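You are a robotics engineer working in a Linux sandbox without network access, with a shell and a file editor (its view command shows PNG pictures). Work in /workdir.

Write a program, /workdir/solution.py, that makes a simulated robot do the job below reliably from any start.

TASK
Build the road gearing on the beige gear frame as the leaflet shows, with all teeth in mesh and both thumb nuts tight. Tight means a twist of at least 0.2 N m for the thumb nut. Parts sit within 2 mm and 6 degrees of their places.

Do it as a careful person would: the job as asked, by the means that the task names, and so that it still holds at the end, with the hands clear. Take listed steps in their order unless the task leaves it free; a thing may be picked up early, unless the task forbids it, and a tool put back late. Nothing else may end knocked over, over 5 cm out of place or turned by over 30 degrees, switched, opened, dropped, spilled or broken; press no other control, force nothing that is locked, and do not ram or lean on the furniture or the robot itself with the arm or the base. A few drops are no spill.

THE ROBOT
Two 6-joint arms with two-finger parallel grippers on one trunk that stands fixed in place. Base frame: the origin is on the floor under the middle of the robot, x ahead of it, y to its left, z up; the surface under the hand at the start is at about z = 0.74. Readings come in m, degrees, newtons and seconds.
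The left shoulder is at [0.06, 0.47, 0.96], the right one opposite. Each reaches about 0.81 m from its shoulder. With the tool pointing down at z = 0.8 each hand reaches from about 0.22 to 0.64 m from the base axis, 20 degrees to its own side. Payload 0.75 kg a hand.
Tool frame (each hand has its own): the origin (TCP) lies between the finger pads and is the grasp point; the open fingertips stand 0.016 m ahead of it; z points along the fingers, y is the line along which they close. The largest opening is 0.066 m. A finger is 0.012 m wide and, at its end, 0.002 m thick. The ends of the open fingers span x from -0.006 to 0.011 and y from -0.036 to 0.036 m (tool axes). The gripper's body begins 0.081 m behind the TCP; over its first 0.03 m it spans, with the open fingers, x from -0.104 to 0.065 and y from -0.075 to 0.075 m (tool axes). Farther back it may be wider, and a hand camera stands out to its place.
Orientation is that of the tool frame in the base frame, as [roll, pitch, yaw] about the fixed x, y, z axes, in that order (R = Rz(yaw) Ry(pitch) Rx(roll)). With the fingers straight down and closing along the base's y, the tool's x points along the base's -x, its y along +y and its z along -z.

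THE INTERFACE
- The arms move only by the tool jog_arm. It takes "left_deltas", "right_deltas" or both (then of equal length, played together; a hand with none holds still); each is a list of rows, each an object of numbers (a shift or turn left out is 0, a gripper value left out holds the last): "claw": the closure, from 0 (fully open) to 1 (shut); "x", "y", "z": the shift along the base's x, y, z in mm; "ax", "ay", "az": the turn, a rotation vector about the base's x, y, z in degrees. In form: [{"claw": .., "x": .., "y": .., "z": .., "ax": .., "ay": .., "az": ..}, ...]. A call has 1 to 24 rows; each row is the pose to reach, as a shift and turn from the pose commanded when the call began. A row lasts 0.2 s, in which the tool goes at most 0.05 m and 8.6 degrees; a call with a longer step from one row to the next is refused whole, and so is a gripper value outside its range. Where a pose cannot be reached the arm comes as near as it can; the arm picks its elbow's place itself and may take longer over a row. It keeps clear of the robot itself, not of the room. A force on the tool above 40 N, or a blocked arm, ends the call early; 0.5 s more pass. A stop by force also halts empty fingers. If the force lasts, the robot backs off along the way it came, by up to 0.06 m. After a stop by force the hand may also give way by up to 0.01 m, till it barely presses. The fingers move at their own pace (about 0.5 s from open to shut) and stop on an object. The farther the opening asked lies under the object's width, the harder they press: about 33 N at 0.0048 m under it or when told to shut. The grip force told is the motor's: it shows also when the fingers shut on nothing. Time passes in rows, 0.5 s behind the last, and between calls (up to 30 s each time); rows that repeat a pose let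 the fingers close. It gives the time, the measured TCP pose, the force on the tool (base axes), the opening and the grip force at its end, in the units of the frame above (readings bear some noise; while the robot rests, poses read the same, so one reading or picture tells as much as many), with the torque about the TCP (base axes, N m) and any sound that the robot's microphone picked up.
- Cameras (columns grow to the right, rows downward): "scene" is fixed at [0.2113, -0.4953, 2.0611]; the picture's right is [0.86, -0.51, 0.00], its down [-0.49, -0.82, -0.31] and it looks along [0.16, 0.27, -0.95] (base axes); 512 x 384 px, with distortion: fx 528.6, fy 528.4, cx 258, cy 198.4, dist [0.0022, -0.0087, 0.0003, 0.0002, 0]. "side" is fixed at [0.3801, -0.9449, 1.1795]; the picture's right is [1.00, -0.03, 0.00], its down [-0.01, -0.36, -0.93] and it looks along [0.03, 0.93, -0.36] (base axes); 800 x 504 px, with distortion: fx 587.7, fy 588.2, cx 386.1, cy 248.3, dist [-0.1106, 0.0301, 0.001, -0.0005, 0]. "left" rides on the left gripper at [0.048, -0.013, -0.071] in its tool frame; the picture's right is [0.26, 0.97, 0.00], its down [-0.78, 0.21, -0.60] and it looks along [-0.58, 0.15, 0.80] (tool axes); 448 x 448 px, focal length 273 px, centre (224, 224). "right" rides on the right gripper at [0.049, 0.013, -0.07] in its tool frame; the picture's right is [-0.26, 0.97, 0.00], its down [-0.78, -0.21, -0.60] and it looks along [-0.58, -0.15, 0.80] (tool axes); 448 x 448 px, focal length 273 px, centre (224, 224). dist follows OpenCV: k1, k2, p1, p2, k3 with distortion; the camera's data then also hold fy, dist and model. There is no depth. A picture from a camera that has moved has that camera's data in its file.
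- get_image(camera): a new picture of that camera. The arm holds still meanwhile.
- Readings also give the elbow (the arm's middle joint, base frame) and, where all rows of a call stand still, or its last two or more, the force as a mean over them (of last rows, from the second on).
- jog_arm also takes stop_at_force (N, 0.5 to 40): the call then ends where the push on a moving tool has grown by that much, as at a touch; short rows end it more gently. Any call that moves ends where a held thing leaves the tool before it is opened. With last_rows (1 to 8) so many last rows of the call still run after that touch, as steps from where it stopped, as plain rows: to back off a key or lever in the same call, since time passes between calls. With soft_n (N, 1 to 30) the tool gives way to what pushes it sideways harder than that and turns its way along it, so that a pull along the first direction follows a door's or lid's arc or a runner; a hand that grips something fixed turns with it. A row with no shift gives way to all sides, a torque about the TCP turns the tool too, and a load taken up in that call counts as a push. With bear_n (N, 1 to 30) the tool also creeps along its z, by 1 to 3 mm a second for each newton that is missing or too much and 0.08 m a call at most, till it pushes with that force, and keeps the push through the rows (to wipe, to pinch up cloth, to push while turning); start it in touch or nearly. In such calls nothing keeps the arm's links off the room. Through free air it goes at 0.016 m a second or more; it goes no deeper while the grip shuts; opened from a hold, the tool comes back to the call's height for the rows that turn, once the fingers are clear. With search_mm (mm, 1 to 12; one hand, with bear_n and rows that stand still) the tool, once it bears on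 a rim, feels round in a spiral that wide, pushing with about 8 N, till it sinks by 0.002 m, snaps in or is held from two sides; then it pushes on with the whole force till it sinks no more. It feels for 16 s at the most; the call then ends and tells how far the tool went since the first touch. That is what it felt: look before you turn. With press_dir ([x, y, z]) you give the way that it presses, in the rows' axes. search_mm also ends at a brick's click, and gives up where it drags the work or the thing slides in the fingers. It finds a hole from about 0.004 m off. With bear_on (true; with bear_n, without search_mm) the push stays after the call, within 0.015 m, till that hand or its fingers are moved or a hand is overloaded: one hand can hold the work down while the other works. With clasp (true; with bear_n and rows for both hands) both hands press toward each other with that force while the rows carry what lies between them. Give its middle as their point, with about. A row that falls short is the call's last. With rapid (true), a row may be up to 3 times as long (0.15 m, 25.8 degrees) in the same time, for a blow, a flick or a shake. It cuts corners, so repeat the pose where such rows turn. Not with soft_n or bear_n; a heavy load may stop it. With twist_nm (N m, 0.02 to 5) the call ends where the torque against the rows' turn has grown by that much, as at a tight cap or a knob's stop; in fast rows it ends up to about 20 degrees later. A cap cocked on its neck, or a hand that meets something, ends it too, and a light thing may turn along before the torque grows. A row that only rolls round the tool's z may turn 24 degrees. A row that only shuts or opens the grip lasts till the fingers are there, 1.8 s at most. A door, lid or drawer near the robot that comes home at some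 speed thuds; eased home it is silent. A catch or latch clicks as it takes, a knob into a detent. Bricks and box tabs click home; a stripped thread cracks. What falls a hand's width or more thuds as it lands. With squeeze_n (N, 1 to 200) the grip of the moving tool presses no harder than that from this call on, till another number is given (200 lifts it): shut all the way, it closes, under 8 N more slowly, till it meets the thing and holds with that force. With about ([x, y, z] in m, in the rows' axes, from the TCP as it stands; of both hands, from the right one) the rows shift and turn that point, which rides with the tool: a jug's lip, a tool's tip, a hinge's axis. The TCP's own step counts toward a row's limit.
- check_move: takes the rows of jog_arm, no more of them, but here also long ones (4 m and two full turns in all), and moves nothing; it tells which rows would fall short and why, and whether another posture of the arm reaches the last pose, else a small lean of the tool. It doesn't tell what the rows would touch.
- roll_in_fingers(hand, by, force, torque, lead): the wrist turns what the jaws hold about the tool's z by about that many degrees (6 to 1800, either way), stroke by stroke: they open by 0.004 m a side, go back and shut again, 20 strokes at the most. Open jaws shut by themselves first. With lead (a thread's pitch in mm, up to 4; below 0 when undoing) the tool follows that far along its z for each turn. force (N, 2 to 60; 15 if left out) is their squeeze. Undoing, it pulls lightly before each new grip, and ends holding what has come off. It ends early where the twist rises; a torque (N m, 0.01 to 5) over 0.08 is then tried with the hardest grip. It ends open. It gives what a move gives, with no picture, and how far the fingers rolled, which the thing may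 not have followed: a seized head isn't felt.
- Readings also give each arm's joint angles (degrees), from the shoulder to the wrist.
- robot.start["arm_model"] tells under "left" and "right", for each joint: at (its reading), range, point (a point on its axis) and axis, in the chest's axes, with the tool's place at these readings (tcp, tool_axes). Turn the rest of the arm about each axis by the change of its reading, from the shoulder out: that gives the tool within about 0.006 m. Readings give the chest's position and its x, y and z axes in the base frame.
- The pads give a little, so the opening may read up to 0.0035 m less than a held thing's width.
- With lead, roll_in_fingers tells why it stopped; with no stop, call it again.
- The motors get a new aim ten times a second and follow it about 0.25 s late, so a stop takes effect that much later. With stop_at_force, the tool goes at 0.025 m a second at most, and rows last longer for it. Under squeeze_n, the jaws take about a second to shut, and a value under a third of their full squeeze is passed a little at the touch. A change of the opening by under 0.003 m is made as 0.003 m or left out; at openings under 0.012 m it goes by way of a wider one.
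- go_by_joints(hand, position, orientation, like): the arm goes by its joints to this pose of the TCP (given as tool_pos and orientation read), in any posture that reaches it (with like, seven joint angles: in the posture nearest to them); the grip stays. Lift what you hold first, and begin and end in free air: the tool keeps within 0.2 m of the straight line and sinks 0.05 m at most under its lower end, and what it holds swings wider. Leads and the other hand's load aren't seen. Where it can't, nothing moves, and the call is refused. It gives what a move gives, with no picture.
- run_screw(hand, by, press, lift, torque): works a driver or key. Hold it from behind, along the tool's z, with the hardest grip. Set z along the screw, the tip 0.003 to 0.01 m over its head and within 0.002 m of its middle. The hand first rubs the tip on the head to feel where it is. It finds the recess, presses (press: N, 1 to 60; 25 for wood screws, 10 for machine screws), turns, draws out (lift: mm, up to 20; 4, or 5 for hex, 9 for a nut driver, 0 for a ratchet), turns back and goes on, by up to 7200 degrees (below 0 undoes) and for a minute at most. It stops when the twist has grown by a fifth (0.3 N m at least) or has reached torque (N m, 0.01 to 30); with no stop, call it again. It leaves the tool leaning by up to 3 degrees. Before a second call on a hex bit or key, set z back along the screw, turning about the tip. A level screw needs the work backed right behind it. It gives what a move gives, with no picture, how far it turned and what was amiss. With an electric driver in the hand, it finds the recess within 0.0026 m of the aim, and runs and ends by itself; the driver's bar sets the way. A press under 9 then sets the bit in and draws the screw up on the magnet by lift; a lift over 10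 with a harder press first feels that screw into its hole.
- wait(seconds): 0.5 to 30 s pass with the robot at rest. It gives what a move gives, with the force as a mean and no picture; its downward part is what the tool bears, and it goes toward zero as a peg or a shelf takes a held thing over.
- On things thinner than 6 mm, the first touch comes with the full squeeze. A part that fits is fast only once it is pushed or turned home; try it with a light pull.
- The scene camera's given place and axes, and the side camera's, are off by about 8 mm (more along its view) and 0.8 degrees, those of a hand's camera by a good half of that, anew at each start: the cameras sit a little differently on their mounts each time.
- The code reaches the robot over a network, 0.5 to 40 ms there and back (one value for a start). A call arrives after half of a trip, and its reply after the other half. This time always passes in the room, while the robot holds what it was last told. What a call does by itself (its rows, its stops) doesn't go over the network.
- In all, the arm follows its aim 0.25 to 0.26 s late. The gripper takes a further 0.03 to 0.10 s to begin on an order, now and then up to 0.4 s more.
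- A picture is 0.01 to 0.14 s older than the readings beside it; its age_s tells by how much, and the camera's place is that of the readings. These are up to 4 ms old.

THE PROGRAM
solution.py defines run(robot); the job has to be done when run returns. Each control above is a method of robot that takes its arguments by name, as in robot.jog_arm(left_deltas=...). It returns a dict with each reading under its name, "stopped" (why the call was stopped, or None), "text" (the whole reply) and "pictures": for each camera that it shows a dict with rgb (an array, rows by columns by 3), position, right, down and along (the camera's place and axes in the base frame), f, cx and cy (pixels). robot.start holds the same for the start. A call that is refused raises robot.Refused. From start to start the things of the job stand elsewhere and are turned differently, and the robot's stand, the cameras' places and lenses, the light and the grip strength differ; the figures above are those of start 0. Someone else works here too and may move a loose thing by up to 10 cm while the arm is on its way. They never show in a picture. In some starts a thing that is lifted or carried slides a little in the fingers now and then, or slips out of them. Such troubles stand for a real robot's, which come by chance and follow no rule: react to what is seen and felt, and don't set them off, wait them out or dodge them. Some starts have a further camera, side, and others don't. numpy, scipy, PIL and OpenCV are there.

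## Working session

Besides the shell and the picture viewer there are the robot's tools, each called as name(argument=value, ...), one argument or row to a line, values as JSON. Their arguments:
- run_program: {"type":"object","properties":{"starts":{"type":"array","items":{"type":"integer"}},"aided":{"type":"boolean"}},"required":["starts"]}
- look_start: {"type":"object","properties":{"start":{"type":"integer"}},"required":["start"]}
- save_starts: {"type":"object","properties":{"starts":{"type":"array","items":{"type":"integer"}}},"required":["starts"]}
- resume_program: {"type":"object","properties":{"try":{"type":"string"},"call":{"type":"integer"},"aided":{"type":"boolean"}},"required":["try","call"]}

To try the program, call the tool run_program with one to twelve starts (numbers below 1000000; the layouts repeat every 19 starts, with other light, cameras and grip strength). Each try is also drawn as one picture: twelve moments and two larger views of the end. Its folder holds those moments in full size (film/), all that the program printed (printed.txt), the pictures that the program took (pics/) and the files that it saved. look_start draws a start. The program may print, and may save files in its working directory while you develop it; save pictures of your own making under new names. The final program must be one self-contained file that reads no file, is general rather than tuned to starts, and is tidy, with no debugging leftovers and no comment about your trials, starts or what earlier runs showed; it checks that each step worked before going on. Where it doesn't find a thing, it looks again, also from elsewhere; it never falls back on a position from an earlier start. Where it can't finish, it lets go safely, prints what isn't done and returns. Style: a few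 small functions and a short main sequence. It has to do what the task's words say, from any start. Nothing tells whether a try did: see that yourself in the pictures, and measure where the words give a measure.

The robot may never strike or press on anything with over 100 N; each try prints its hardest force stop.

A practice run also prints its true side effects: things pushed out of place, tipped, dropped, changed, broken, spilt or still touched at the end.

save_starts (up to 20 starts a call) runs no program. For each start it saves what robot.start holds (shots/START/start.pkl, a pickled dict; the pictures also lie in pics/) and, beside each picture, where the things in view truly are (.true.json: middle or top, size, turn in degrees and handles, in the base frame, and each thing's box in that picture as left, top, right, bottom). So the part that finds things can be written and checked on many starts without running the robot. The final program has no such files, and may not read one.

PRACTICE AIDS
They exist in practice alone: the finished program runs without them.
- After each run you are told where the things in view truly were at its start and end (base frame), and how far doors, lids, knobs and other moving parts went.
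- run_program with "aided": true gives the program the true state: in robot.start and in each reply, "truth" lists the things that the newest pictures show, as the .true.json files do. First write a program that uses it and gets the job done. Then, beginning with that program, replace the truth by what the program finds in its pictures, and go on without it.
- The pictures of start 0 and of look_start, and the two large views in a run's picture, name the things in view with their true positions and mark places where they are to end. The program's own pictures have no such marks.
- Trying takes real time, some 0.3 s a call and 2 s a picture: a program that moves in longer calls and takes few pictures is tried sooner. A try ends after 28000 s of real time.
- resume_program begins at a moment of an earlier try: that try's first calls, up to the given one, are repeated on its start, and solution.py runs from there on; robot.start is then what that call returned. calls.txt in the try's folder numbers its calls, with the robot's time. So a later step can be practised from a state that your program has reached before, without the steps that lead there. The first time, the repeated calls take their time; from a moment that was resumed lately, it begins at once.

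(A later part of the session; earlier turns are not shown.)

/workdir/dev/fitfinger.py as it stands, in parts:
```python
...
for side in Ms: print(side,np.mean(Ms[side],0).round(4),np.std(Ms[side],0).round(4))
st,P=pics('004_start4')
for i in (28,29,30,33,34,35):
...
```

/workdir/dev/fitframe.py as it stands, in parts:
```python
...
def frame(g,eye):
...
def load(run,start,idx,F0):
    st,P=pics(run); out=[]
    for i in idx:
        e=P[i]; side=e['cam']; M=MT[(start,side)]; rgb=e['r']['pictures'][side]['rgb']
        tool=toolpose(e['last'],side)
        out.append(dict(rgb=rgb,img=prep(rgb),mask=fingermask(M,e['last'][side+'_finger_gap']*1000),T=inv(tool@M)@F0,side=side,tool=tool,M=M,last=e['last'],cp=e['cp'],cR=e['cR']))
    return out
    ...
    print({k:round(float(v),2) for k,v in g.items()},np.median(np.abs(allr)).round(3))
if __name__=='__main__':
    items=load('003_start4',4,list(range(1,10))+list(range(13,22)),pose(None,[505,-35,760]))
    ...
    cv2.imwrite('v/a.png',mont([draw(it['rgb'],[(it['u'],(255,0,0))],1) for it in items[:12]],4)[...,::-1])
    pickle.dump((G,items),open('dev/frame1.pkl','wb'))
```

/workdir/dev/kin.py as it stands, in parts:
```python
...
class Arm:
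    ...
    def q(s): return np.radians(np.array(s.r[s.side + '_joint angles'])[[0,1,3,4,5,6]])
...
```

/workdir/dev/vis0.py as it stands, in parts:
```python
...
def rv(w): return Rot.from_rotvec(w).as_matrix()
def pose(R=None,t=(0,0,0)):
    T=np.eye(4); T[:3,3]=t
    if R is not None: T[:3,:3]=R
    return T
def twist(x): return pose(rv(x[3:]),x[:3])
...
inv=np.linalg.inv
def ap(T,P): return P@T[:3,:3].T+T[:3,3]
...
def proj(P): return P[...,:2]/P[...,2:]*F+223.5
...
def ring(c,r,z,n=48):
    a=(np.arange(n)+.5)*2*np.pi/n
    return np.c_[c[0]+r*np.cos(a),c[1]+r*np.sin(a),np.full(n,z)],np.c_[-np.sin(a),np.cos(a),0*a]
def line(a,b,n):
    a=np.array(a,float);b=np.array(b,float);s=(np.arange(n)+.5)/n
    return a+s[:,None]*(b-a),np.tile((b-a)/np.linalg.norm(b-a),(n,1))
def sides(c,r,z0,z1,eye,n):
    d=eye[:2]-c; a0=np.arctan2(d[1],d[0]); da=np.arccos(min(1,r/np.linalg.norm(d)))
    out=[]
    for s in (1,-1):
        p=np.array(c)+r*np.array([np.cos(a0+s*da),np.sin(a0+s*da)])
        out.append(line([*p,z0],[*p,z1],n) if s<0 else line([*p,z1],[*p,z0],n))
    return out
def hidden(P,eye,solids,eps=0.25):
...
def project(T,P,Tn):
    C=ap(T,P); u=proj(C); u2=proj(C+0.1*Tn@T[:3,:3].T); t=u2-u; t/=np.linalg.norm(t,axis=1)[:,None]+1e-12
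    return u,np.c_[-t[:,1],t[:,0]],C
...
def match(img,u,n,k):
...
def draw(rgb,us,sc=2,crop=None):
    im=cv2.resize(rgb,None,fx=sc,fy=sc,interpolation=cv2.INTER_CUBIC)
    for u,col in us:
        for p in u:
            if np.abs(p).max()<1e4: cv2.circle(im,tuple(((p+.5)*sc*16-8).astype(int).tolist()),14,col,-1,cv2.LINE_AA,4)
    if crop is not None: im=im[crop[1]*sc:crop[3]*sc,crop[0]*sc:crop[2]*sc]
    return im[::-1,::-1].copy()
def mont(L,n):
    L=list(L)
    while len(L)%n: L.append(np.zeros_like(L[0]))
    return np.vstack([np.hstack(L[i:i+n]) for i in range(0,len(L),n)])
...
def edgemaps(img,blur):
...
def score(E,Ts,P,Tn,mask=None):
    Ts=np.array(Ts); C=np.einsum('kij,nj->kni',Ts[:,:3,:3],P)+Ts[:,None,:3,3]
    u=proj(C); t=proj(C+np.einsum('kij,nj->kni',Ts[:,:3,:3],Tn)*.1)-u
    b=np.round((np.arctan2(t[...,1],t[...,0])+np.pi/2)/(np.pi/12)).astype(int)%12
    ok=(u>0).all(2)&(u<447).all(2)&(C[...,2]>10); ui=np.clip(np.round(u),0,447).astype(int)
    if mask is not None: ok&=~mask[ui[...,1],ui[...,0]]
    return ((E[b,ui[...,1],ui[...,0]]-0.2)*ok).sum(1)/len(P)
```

View /workdir/v/a.png

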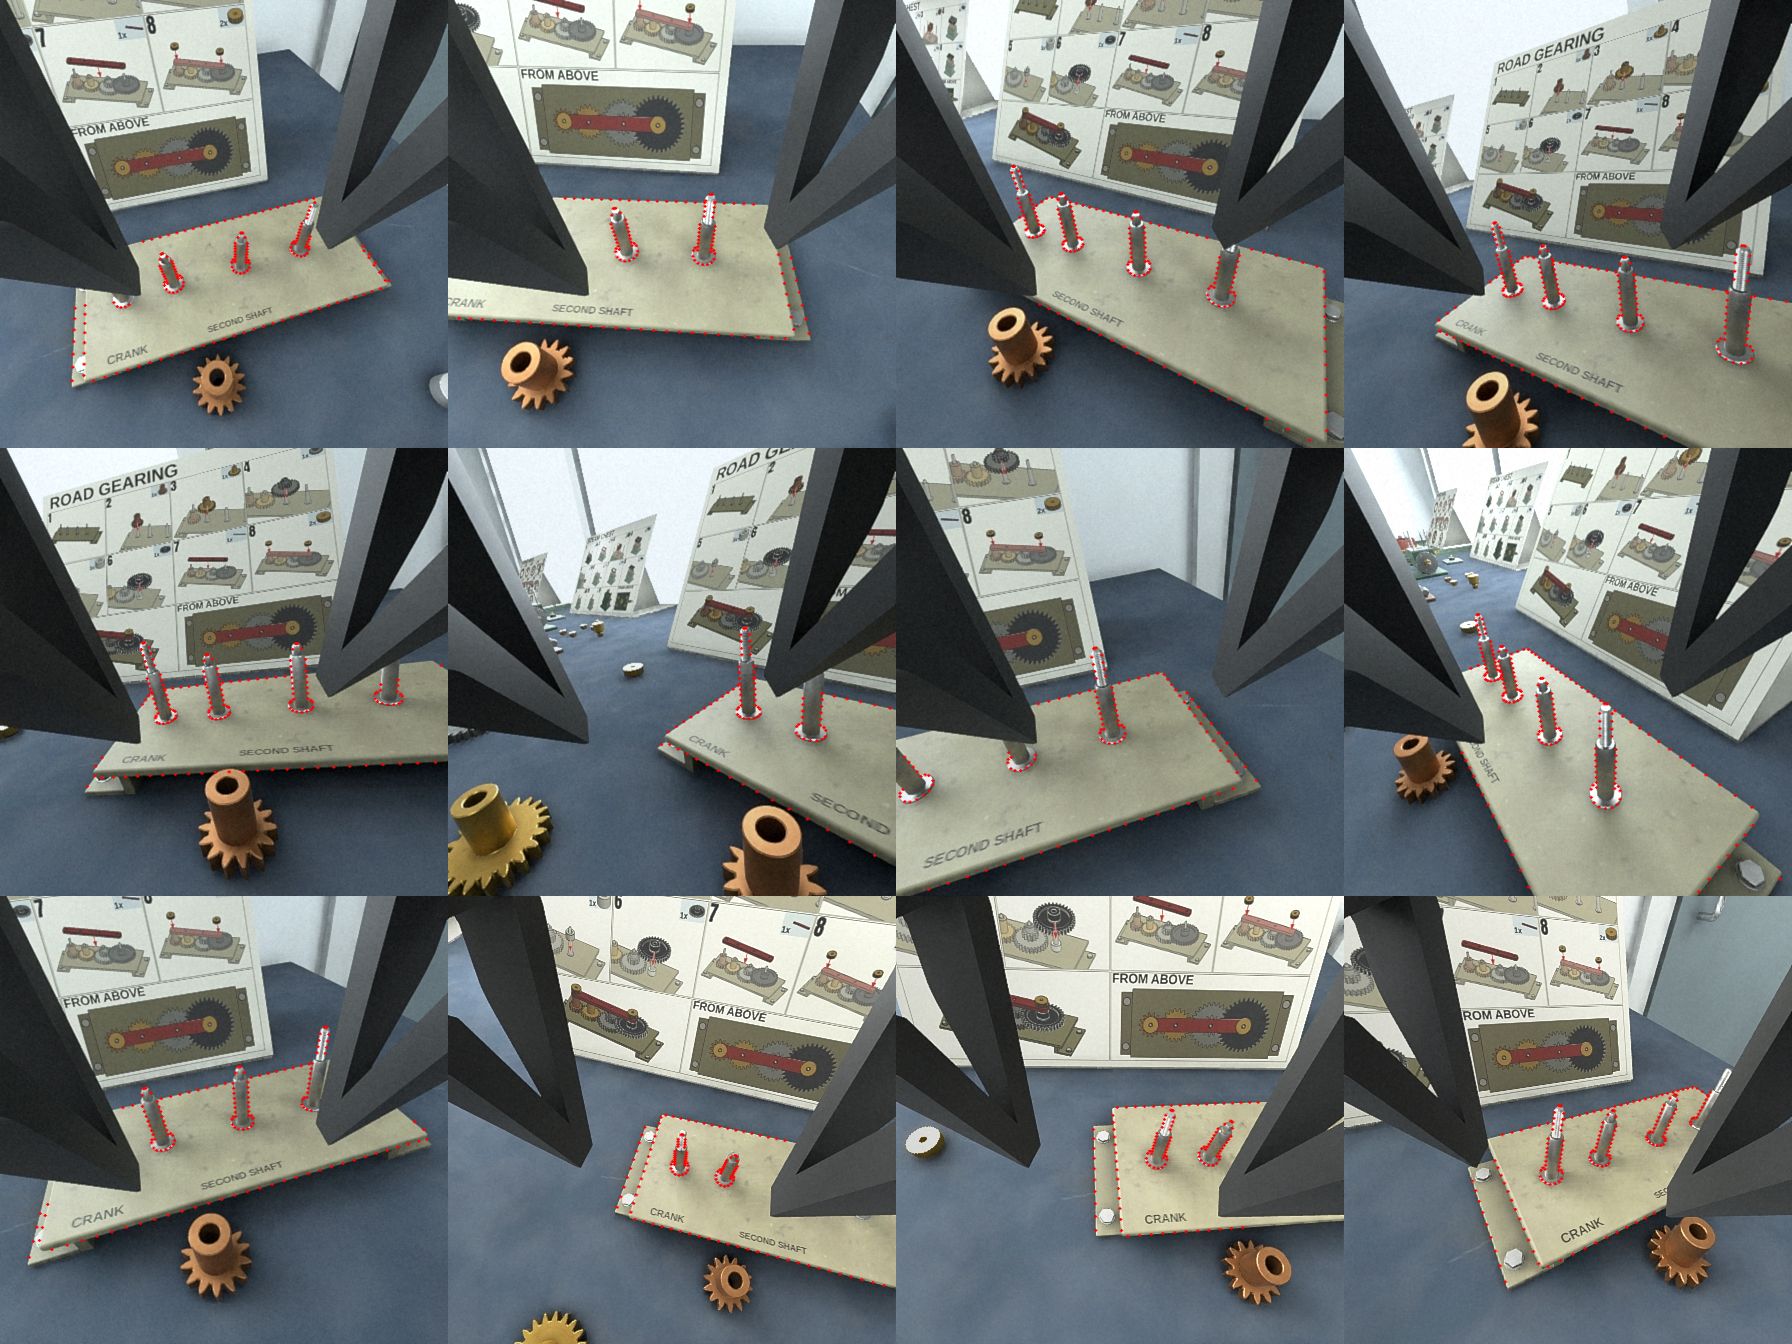

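```bash
cd /workdir; cat > dev/fitall.py <<'EOF'
import sys,json; sys.path.insert(0,'dev')
from fitframe import *
G,items0=pickle.load(open('dev/frame1.pkl','rb'))
G.update(Fx=505.,Fy=-35.,Fz=762.,Fa=0.)
tr=json.load(open('shots/4/pics/000_scene.true.json'))['things']
ob=['P','I','D','S','W','B','N1','N2']
for k,t in zip(ob,tr):
    G[k+'x'],G[k+'y']=t['centre'][0]*1000,t['centre'][1]*1000; G[k+'a']=t['yaw']
TR=dict(G)
G.update(Ph=38,Pr=10,Pb=5,Pt=10,Pw0=1.9,Pw1=.8,Proot=14.4,Ih=38,Ir=10,Ib=5,It=10,Iw0=1.9,Iw1=.8,Iroot=21.9,Dh=38,Dr=9,Db=5,Dt=10,Dt2=26,Dw0=1.9,Dw1=.8,Droot=31.9,Ew0=1.9,Ew1=.8,Eroot=11.9,Ea=0,
  Wh=24,Wr=11,Wb=5,Wt=10,Ww0=1.9,Ww1=.8,Wroot=39.4,Wrim=33,Sh=14,Sr=11,Sb=5,Nh=13,Nr=13.2,Nb=3,Nz=3,Bl=92.5,Bw=11,Bz=26,Bt=8,Bb=3.2,B1=-80,B2=-37.4,B3=22.6,B4=80)
def teeth(n,w0,w1,root,z,ph=0):
    pr=n*1.25; P=[];T=[]
    for s in (1,-1):
        for f in (0.1,0.8):
            P.append([pr-.5+f*2.5,s*(w0+(w1-w0)*f),z]); T.append([2.5,s*(w1-w0),0])
    P.append([root*np.cos(np.pi/n),root*np.sin(np.pi/n),z]);T.append([-np.sin(np.pi/n),np.cos(np.pi/n),0])
    P=np.array(P);T=np.array(T);T/=np.linalg.norm(T,axis=1)[:,None]
    Rs=rv(np.outer(np.arange(n)*2*np.pi/n+np.radians(ph),[0,0,1]))
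    return np.einsum('kij,nj->kni',Rs,P).reshape(-1,3),np.einsum('kij,nj->kni',Rs,T).reshape(-1,3)
O=np.zeros(2)
def arc(r,z,a,eye):
    a=np.arctan2(eye[1],eye[0])+np.radians(a); return np.c_[r*np.cos(a),r*np.sin(a),np.full(len(a),z)],np.c_[-np.sin(a),np.cos(a),0*a]
def part(k,g,eye):
    k=k[0]; q=lambda s:g[k+s]
    if k=='B':
        E=[ring([g[f'B{i}'],0],q('b'),q('z'),12) for i in (1,2,3,4)]
        for s in (1,-1):
            z=q('z')-(q('t') if eye[1]*s>q('w') else 0); E.append(line([-85,s*q('w'),z],[85,s*q('w'),z],24))
            z=q('z')-(q('t') if eye[0]*s>q('l') else 0); E.append(line([s*q('l'),-5,z],[s*q('l'),5,z],4))
        return E,[('b',-q('l'),q('l'),-q('w'),q('w'),q('z')-q('t'),q('z'))]
    z0={'S':0,'N':g['Nz'],'D':g['Dt2']}.get(k,g.get(k+'t'))
    E=[ring(O,q('b'),q('h'),16),arc(q('r'),q('h'),np.arange(95,266,10),eye),arc(q('r'),q('h')-.3,np.arange(-80,81,20),eye)]+sides(O,q('r'),z0+1,q('h')-1,eye,6)
    S=[('c',O,q('r'),z0,q('h'))]
    if k in 'SN': E.append(arc(q('r'),z0,np.arange(-60,61,15),eye))
    else:
        n=dict(P=14,I=20,D=28,W=34)[k]; E.append(teeth(n,q('w0'),q('w1'),q('root'),q('t'))); S.append(('c',O,n*1.25,0,q('t')))
    if k=='D': E.append(teeth(12,g['Ew0'],g['Ew1'],g['Eroot'],g['Dt2'],g['Ea'])); S.append(('c',O,17,g['Dt'],g['Dt2']))
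    if k=='W': E.append(ring(O,g['Wrim'],g['Wt'],40))
    return E,S
def opose(k,g): return pose(rv([0,0,np.radians(g[k+'a'])]),[g[k+'x'],g[k+'y'],g['Fz'] if k=='F' else 740])
def one(k,g,eye):
    W=opose(k,g); e=ap(inv(W),eye)
    if k=='F': P,T,S=frame(g,e)
    else: E,S=part(k,g,e); P=np.vstack([x[0] for x in E]);T=np.vstack([x[1] for x in E])
    return ap(W,P),T@W[:3,:3].T,S,W
def scene(g,eye):
    A=[one(k,g,eye) for k in ['F']+ob]
    P=np.vstack([a[0] for a in A]);T=np.vstack([a[1] for a in A]); H=np.zeros(len(P),bool)
    for a in A: H|=hidden(ap(inv(a[3]),P),ap(inv(a[3]),eye),a[2])
    return P,T,H,np.cumsum([0]+[len(a[0]) for a in A])
def vis(it,T,P,Tn,H):
    u,n,C=project(T,P,Tn); ok=(u>3).all(1)&(u<444).all(1)&(C[:,2]>10)&(C[:,2]<420); ui=np.clip(u,0,447).astype(int)
    return u,n,ok&~it['mask'][ui[:,1],ui[:,0]]&~H
def coarse2(it,g,stages=((9,0.08,10,4000),(6,0.03,6,2500),(4,0.012,3,1500))):
    for blur,rot,tr,n in stages:
        E=edgemaps(it['img'],blur); T=it['T']; P,Tn,H,_=scene(g,inv(T)[:3,3]); C=ap(T,P); ok=~H&(C[:,2]<420)&(C[:,2]>10)&(np.abs(proj(C)-224)<260).all(1)
        rng=np.random.default_rng(0); X=rng.uniform(-1,1,(n,6))*np.r_[tr,tr,tr,rot,rot,rot]; X[0]=0
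        Ts=np.tile(np.eye(4),(n,1,1)); Ts[:,:3,:3]=rv(X[:,3:]); Ts[:,:3,3]=X[:,:3]; Ts=Ts@T
        s=score(E,Ts,P[ok],Tn[ok],it['mask']); it['T']=Ts[s.argmax()]
def owner(name):
    for j,k in enumerate(ob):
        if name[:-1]==k and name[-1] in 'xya': return [j+1]
    if name[0]=='N': return [7,8]
    if name[0]=='E': return [3]
    if name[0] in 'PIDSWB': return [1+ob.index(name[0])]
    return [0]
def bundle2(items,g,free,ranges):
    for rng in ranges:
        nf=len(free); N=nf+6*len(items); H=np.zeros((N,N)); b=np.zeros(N); allr=[]
        for j,it in enumerate(items):
            T=it['T']; eye=inv(T)[:3,3]; P,Tn,Hd,ix=scene(g,eye); u,n,ok=vis(it,T,P,Tn,Hd); u[~ok]=0
            off,w=match(it['img'],u,n,rng); w=w*ok; w0=w.copy(); w=w/(1+(off/(0.3*rng))**2)
            J=np.zeros((len(u),nf+6))
            for k,name in enumerate(free):
                g2=dict(g); g2[name]+=.01
                for o in owner(name):
                    sl=slice(ix[o],ix[o+1])
                    if ok[sl].any(): J[sl,k]=((proj(ap(T,one((['F']+ob)[o],g2,eye)[0]))-u[sl])*n[sl]).sum(1)/.01
            for k in range(6):
                d=np.zeros(6); d[k]=1e-4; J[:,nf+k]=((proj(ap(twist(d)@T,P))-u)*n).sum(1)/1e-4
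            J[~ok]=0; J[np.abs(J[:,:nf]).max(1,initial=0)>50]=0; I=np.r_[:nf,nf+6*j:nf+6*j+6]
            H[np.ix_(I,I)]+=J.T@(J*w[:,None]); b[I]+=J.T@(w*off); it['u']=u[ok]; allr+=list(off[w0>.5]); it['med']=np.median(np.abs(off[ok])); it['H']=J[:,nf:].T@(J[:,nf:]*w[:,None])
        H+=np.diag(np.r_[np.full(nf,.05),np.tile([.003]*3+[50]*3,len(items))])
        for k,name in enumerate(free):
            if name[:-1] in ob and name[-1] in 'xy': H[k,k]+=30; b[k]+=30*(TR[name]-g[name])
        x=np.linalg.solve(H,b)
        for k,name in enumerate(free): g[name]+=x[k]
        for j,it in enumerate(items): it['T']=twist(x[nf+6*j:nf+6*j+6])@it['T']
    print(' '.join(f'{k}={v:.2f}' for k,v in g.items()),np.median(np.abs(allr)).round(3)); print([round(float(it['med']),2) for it in items])
if __name__=='__main__':
    # the frame's place from the pinion and the other parts
    best=None
    for it in items0: it['TF']=it['T']
    Es=[edgemaps(it['img'],4) for it in items0]
    P,Tn,_,_=one('P',G,np.array([400,0,1200.]))
    cand=list(itertools.product(np.arange(495,516,1.5),np.arange(-50,-20,1.5),np.arange(758,771,1.5)))
    s=sum(score(E,[it['TF']@pose(None,-np.array(c)) for c in cand],P,Tn,it['mask']) for E,it in zip(Es,items0))
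    G['Fx'],G['Fy'],G['Fz']=cand[s.argmax()]; print(cand[s.argmax()])
    for it in items0: it['T']=it['TF']@inv(opose('F',G))
    items1=load('004_start4',4,list(range(0,28))+[33],np.eye(4))
    for it in items1: coarse2(it,G)
    items=items0+items1
    bundle2(items,G,['Fx','Fy','Fz','Fa']+[k+'a' for k in 'PIDWB']+['Ea'],[6,5,4,3])
    pickle.dump((G,items),open('dev/all1.pkl','wb'))
    cv2.imwrite('v/a.png',mont([draw(it['rgb'],[(it['u'],(255,0,0))],1) for it in items1[1::2][:14]+items1[2:3]+items0[1:2]],4)[...,::-1])
EOF
time python3 dev/fitall.py
```

```text
(np.float64(505.5), np.float64(-38.0), np.float64(767.0))
w0=-53.97 w1=52.97 l0=-134.53 l1=111.40 th=6.25 y1=80.00 y2=37.37 y3=-22.70 y4=-80.00 r=4.82 h=40.00 rp=2.77 hp=46.82 rs=2.72 hs=61.63 rw=7.96 hw=2.26 f0=-152.72 f1=129.68 fw=50.00 fz=-21.99 fb=-22.83 x2=0.08 x3=0.08 Fx=505.18 Fy=-37.92 Fz=767.00 Fa=-0.01 Px=425.00 Py=-17.00 Pa=90.45 Ix=347.00 Iy=102.00 Ia=175.87 Dx=365.00 Dy=298.00 Da=-174.58 Sx=372.00 Sy=-178.00 Sa=156.00 Wx=289.00 Wy=-264.00 Wa=79.73 Bx=292.00 By=-88.00 Ba=-90.34 N1x=543.00 N1y=241.00 N1a=-71.00 N2x=401.00 N2y=-243.00 N2a=180.00 Ph=38.00 Pr=10.00 Pb=5.00 Pt=10.00 Pw0=1.90 Pw1=0.80 Proot=14.40 Ih=38.00 Ir=10.00 Ib=5.00 It=10.00 Iw0=1.90 Iw1=0.80 Iroot=21.90 Dh=38.00 Dr=9.00 Db=5.00 Dt=10.00 Dt2=26.00 Dw0=1.90 Dw1=0.80 Droot=31.90 Ew0=1.90 Ew1=0.80 Eroot=11.90 Ea=-0.26 Wh=24.00 Wr=11.00 Wb=5.00 Wt=10.00 Ww0=1.90 Ww1=0.80 Wroot=39.40 Wrim=33.00 Sh=14.00 Sr=11.00 Sb=5.00 Nh=13.00 Nr=13.20 Nb=3.00 Nz=3.00 Bl=92.50 Bw=11.00 Bz=26.00 Bt=8.00 Bb=3.20 B1=-80.00 B2=-37.40 B3=22.60 B4=80.00 0.351
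[0.24, 0.29, 0.27, 0.25, 0.3, 0.48, 0.14, 0.23, 0.26, 0.28, 0.32, 0.27, 0.23, 0.35, 0.29, 0.17, 0.22, 0.21, 0.41, 0.54, 0.51, 0.46, 0.3, 0.4, 0.66, 0.48, 0.29, 0.49, 0.35, 0.31, 0.4, 0.52, 0.4, 0.43, 0.23, 0.2, 0.2, 0.43, 0.36, 0.44, 0.38, 0.39, 0.18, 0.22, 0.32, 0.32, 0.38]
real	1m10.683s
user	1m5.173s
sys	0m5.574s
```

View /workdir/v/a.png

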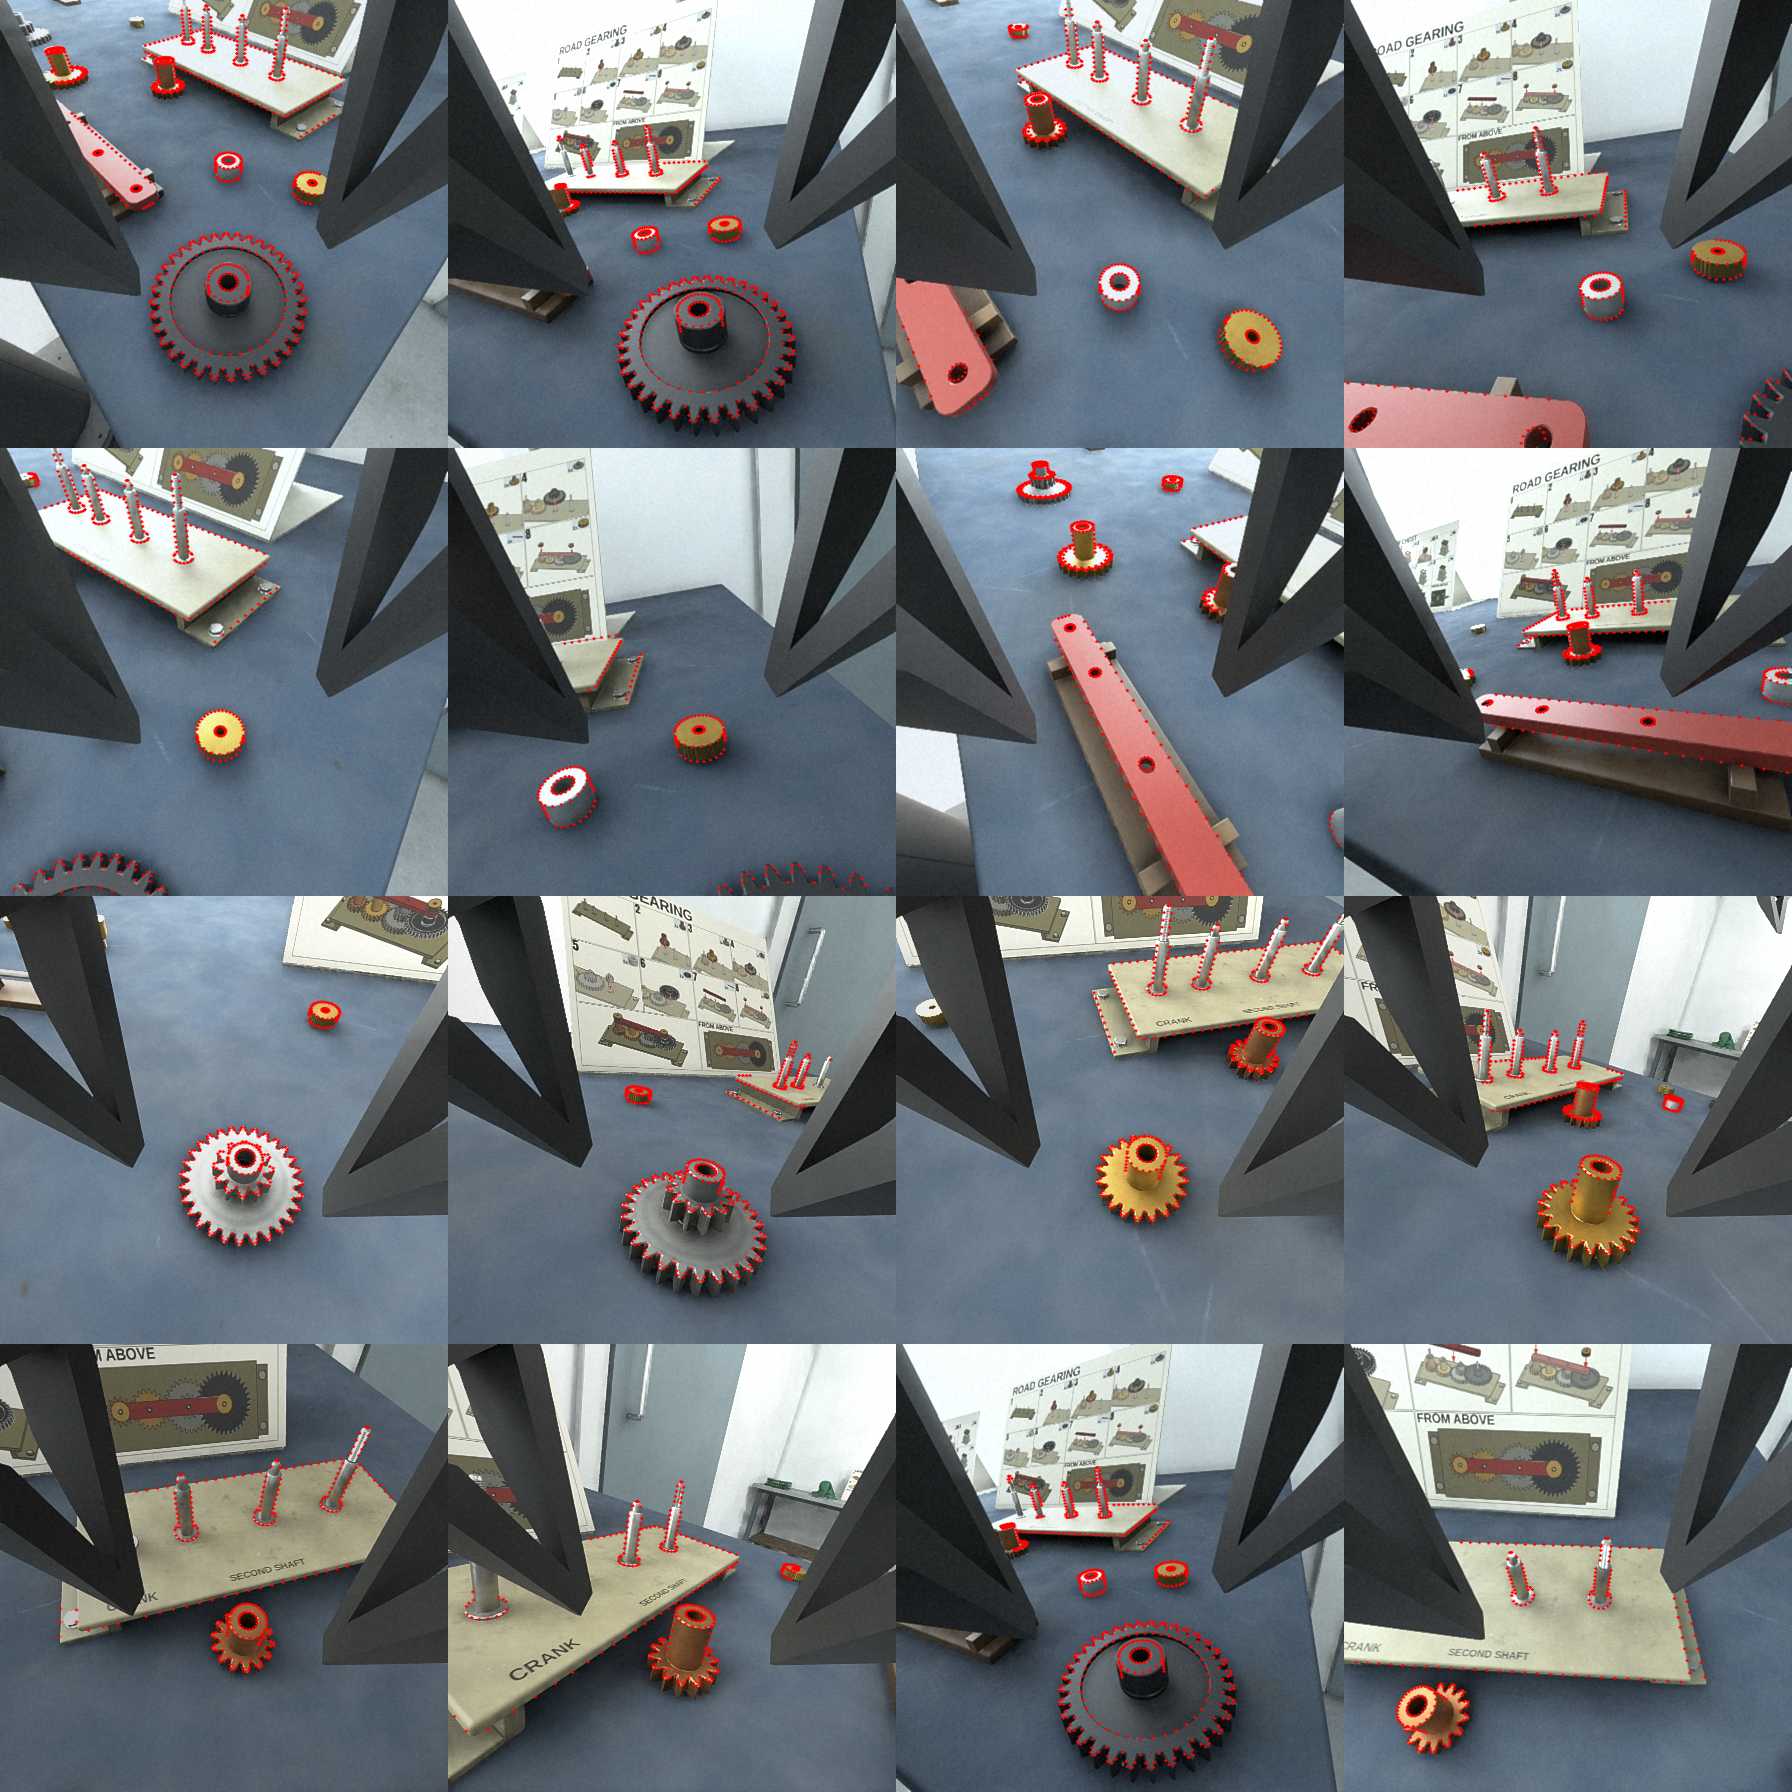

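```bash
cd /workdir; cat > dev/fitall2.py <<'EOF'
import sys,json; sys.path.insert(0,'dev')
from fitall import *
G,items=pickle.load(open('dev/all1.pkl','rb'))
G.update(Fy=G['Fy']); 
free=[k for k in G if k not in('fw','x2','x3','Sa','N1a','N2a','y1','B1')]
bundle2(items,G,free,[5,4,4,3,3,2.5,2,2,2])
pickle.dump((G,items),open('dev/all2.pkl','wb'))
EOF
time python3 dev/fitall2.py
```

```text
w0=-54.69 w1=53.77 l0=-137.15 l1=111.82 th=5.64 y1=80.00 y2=36.90 y3=-23.70 y4=-81.64 r=4.84 h=40.00 rp=2.90 hp=47.83 rs=2.93 hs=62.89 rw=7.93 hw=2.56 f0=-155.95 f1=130.38 fw=50.00 fz=-22.48 fb=-22.74 x2=0.08 x3=0.08 Fx=506.02 Fy=-36.85 Fz=765.59 Fa=0.04 Px=424.94 Py=-16.73 Pa=90.56 Ix=347.04 Iy=101.85 Ia=176.14 Dx=364.97 Dy=298.01 Da=-174.54 Sx=371.98 Sy=-178.01 Sa=156.00 Wx=288.79 Wy=-263.84 Wa=79.52 Bx=292.24 By=-88.07 Ba=-90.34 N1x=542.96 N1y=240.99 N1a=-71.00 N2x=401.09 N2y=-243.21 N2a=180.00 Ph=37.11 Pr=10.44 Pb=5.12 Pt=8.80 Pw0=1.95 Pw1=0.99 Proot=14.61 Ih=37.14 Ir=10.41 Ib=4.96 It=8.81 Iw0=1.97 Iw1=0.99 Iroot=22.09 Dh=36.70 Dr=9.30 Db=5.14 Dt=8.59 Dt2=23.46 Dw0=1.88 Dw1=0.94 Droot=32.04 Ew0=1.82 Ew1=0.83 Eroot=11.97 Ea=0.00 Wh=22.72 Wr=12.83 Wb=5.17 Wt=8.45 Ww0=1.78 Ww1=0.78 Wroot=39.51 Wrim=33.32 Sh=13.22 Sr=11.00 Sb=4.99 Nh=12.47 Nr=13.30 Nb=2.91 Nz=3.51 Bl=92.64 Bw=10.95 Bz=25.13 Bt=7.83 Bb=3.40 B1=-80.00 B2=-37.35 B3=23.13 B4=80.90 0.221
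[0.2, 0.19, 0.17, 0.21, 0.23, 0.25, 0.11, 0.19, 0.16, 0.16, 0.21, 0.15, 0.16, 0.19, 0.16, 0.19, 0.21, 0.15, 0.28, 0.34, 0.34, 0.35, 0.18, 0.28, 0.31, 0.25, 0.16, 0.25, 0.15, 0.25, 0.26, 0.41, 0.35, 0.37, 0.17, 0.17, 0.16, 0.21, 0.23, 0.25, 0.23, 0.25, 0.15, 0.15, 0.2, 0.18, 0.2]
real	0m17.369s
user	0m33.201s
sys	0m0.473s
```

```bash
cd /workdir; cat > dev/fitall3.py <<'EOF'
import sys,json; sys.path.insert(0,'dev')
import vis0
from fitall import *
import fitall
G0,items=pickle.load(open('dev/all2.pkl','rb'))
for gam in (1.0,1.6):
    G=dict(G0)
    for it in items: it['img']=cv2.GaussianBlur((it['rgb'].astype(np.float32)/255)**gam*255*gam,(0,0),0.6)
    free=[k for k in G if k not in('fw','x2','x3','Sa','N1a','N2a','y1','B1','Ih')]
    d=38-G['Ih']
    for k in ['Fz','Ph','Pt','Ih','It','Dh','Dt','Dt2','Wh','Wt','Sh','Nh','Nz','Bz']: G[k]+=d
    its=[dict(it,T=it['T']@pose(None,[0,0,-d])) for it in items]
    bundle2(its,G,free,[3,2.5,2,2,2,2])
    if gam==1.0: pickle.dump((G,its),open('dev/all3.pkl','wb'))
# intrinsics
G,items=pickle.load(open('dev/all3.pkl','rb'))
for side in ('left','right'):
    H=np.zeros((4,4));b=np.zeros(4)
    for it in items:
        if it['side']!=side: continue
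        T=it['T']; P,Tn,Hd,ix=scene(G,inv(T)[:3,3]); u,n,ok=vis(it,T,P,Tn,Hd); u[~ok]=0
        off,w=match(it['img'],u,n,2); w=w*ok/(1+(off/.6)**2); c=(u-223.5)/F
        J=np.c_[(c*n).sum(1),n,(c*n).sum(1)*(c*c).sum(1)*F,np.array([((proj(ap(twist(np.eye(6)[k]*1e-4)@T,P))-u)*n).sum(1)/1e-4 for k in range(6)]).T]; J[~ok]=0
        A=J.T@(J*w[:,None]); g=J.T@(w*off); K=A[:4,4:]@inv(A[4:,4:]); H+=A[:4,:4]-K@A[4:,:4]; b+=g[:4]-K@g[4:]
    print(side,np.linalg.solve(H,b).round(4))
EOF
time python3 dev/fitall3.py
```

```text
w0=-54.70 w1=53.86 l0=-137.21 l1=111.88 th=5.35 y1=80.00 y2=36.93 y3=-23.65 y4=-81.61 r=4.86 h=40.00 rp=2.90 hp=47.96 rs=2.94 hs=63.04 rw=7.87 hw=2.82 f0=-155.88 f1=130.40 fw=50.00 fz=-22.28 fb=-22.56 x2=0.08 x3=0.08 Fx=506.05 Fy=-36.91 Fz=765.88 Fa=0.03 Px=424.92 Py=-16.71 Pa=90.55 Ix=347.01 Iy=101.81 Ia=176.13 Dx=364.97 Dy=298.03 Da=-174.55 Sx=372.02 Sy=-177.98 Sa=156.00 Wx=288.77 Wy=-263.86 Wa=79.52 Bx=292.21 By=-88.04 Ba=-90.38 N1x=542.98 N1y=240.99 N1a=-71.00 N2x=401.10 N2y=-243.24 N2a=180.00 Ph=37.67 Pr=10.40 Pb=5.21 Pt=9.36 Pw0=1.88 Pw1=0.93 Proot=14.52 Ih=38.00 Ir=10.38 Ib=5.05 It=9.65 Iw0=1.91 Iw1=0.93 Iroot=22.03 Dh=37.61 Dr=9.25 Db=5.24 Dt=9.48 Dt2=24.36 Dw0=1.81 Dw1=0.86 Droot=31.94 Ew0=1.78 Ew1=0.80 Eroot=11.93 Ea=0.03 Wh=23.16 Wr=12.81 Wb=5.30 Wt=8.91 Ww0=1.74 Ww1=0.74 Wroot=39.47 Wrim=33.39 Sh=13.55 Sr=10.94 Sb=5.11 Nh=12.89 Nr=13.27 Nb=3.02 Nz=3.83 Bl=92.74 Bw=10.91 Bz=25.68 Bt=7.87 Bb=3.51 B1=-80.00 B2=-37.38 B3=23.14 B4=80.95 0.211
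[0.18, 0.23, 0.17, 0.24, 0.24, 0.26, 0.12, 0.16, 0.18, 0.13, 0.2, 0.16, 0.19, 0.19, 0.18, 0.15, 0.22, 0.14, 0.26, 0.3, 0.34, 0.35, 0.16, 0.24, 0.29, 0.24, 0.15, 0.25, 0.14, 0.31, 0.23, 0.37, 0.29, 0.33, 0.16, 0.17, 0.18, 0.21, 0.22, 0.25, 0.25, 0.25, 0.15, 0.14, 0.2, 0.18, 0.16]
w0=-54.65 w1=53.86 l0=-137.20 l1=111.87 th=5.25 y1=80.00 y2=36.94 y3=-23.62 y4=-81.60 r=4.89 h=40.00 rp=2.91 hp=47.95 rs=2.93 hs=63.06 rw=7.83 hw=2.94 f0=-155.82 f1=130.38 fw=50.00 fz=-22.22 fb=-22.49 x2=0.08 x3=0.08 Fx=506.04 Fy=-36.94 Fz=765.90 Fa=0.04 Px=424.94 Py=-16.70 Pa=90.53 Ix=347.01 Iy=101.79 Ia=176.14 Dx=364.98 Dy=298.03 Da=-174.56 Sx=372.01 Sy=-177.99 Sa=156.00 Wx=288.79 Wy=-263.84 Wa=79.62 Bx=292.21 By=-88.05 Ba=-90.39 N1x=542.98 N1y=241.00 N1a=-71.00 N2x=401.08 N2y=-243.24 N2a=180.00 Ph=37.71 Pr=10.35 Pb=5.32 Pt=9.39 Pw0=1.79 Pw1=0.85 Proot=14.45 Ih=38.00 Ir=10.37 Ib=5.14 It=9.69 Iw0=1.83 Iw1=0.87 Iroot=21.96 Dh=37.69 Dr=9.23 Db=5.34 Dt=9.56 Dt2=24.43 Dw0=1.74 Dw1=0.81 Droot=31.87 Ew0=1.75 Ew1=0.76 Eroot=11.90 Ea=-0.01 Wh=23.22 Wr=12.73 Wb=5.44 Wt=9.01 Ww0=1.65 Ww1=0.64 Wroot=39.39 Wrim=33.42 Sh=13.58 Sr=10.89 Sb=5.22 Nh=12.94 Nr=13.24 Nb=3.12 Nz=3.72 Bl=92.73 Bw=10.86 Bz=25.63 Bt=7.91 Bb=3.61 B1=-80.00 B2=-37.39 B3=23.14 B4=80.95 0.212
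[0.18, 0.25, 0.19, 0.25, 0.26, 0.28, 0.12, 0.15, 0.16, 0.14, 0.19, 0.16, 0.2, 0.18, 0.2, 0.13, 0.23, 0.14, 0.22, 0.3, 0.3, 0.33, 0.15, 0.21, 0.28, 0.24, 0.17, 0.26, 0.14, 0.34, 0.19, 0.36, 0.25, 0.32, 0.17, 0.16, 0.21, 0.23, 0.21, 0.25, 0.26, 0.25, 0.17, 0.14, 0.2, 0.2, 0.14]
left [-0.3375  0.0309 -0.0704 -0.0005]
right [-0.1512  0.2114 -0.0456  0.0004]
real	0m22.058s
user	0m42.370s
sys	0m0.402s
```

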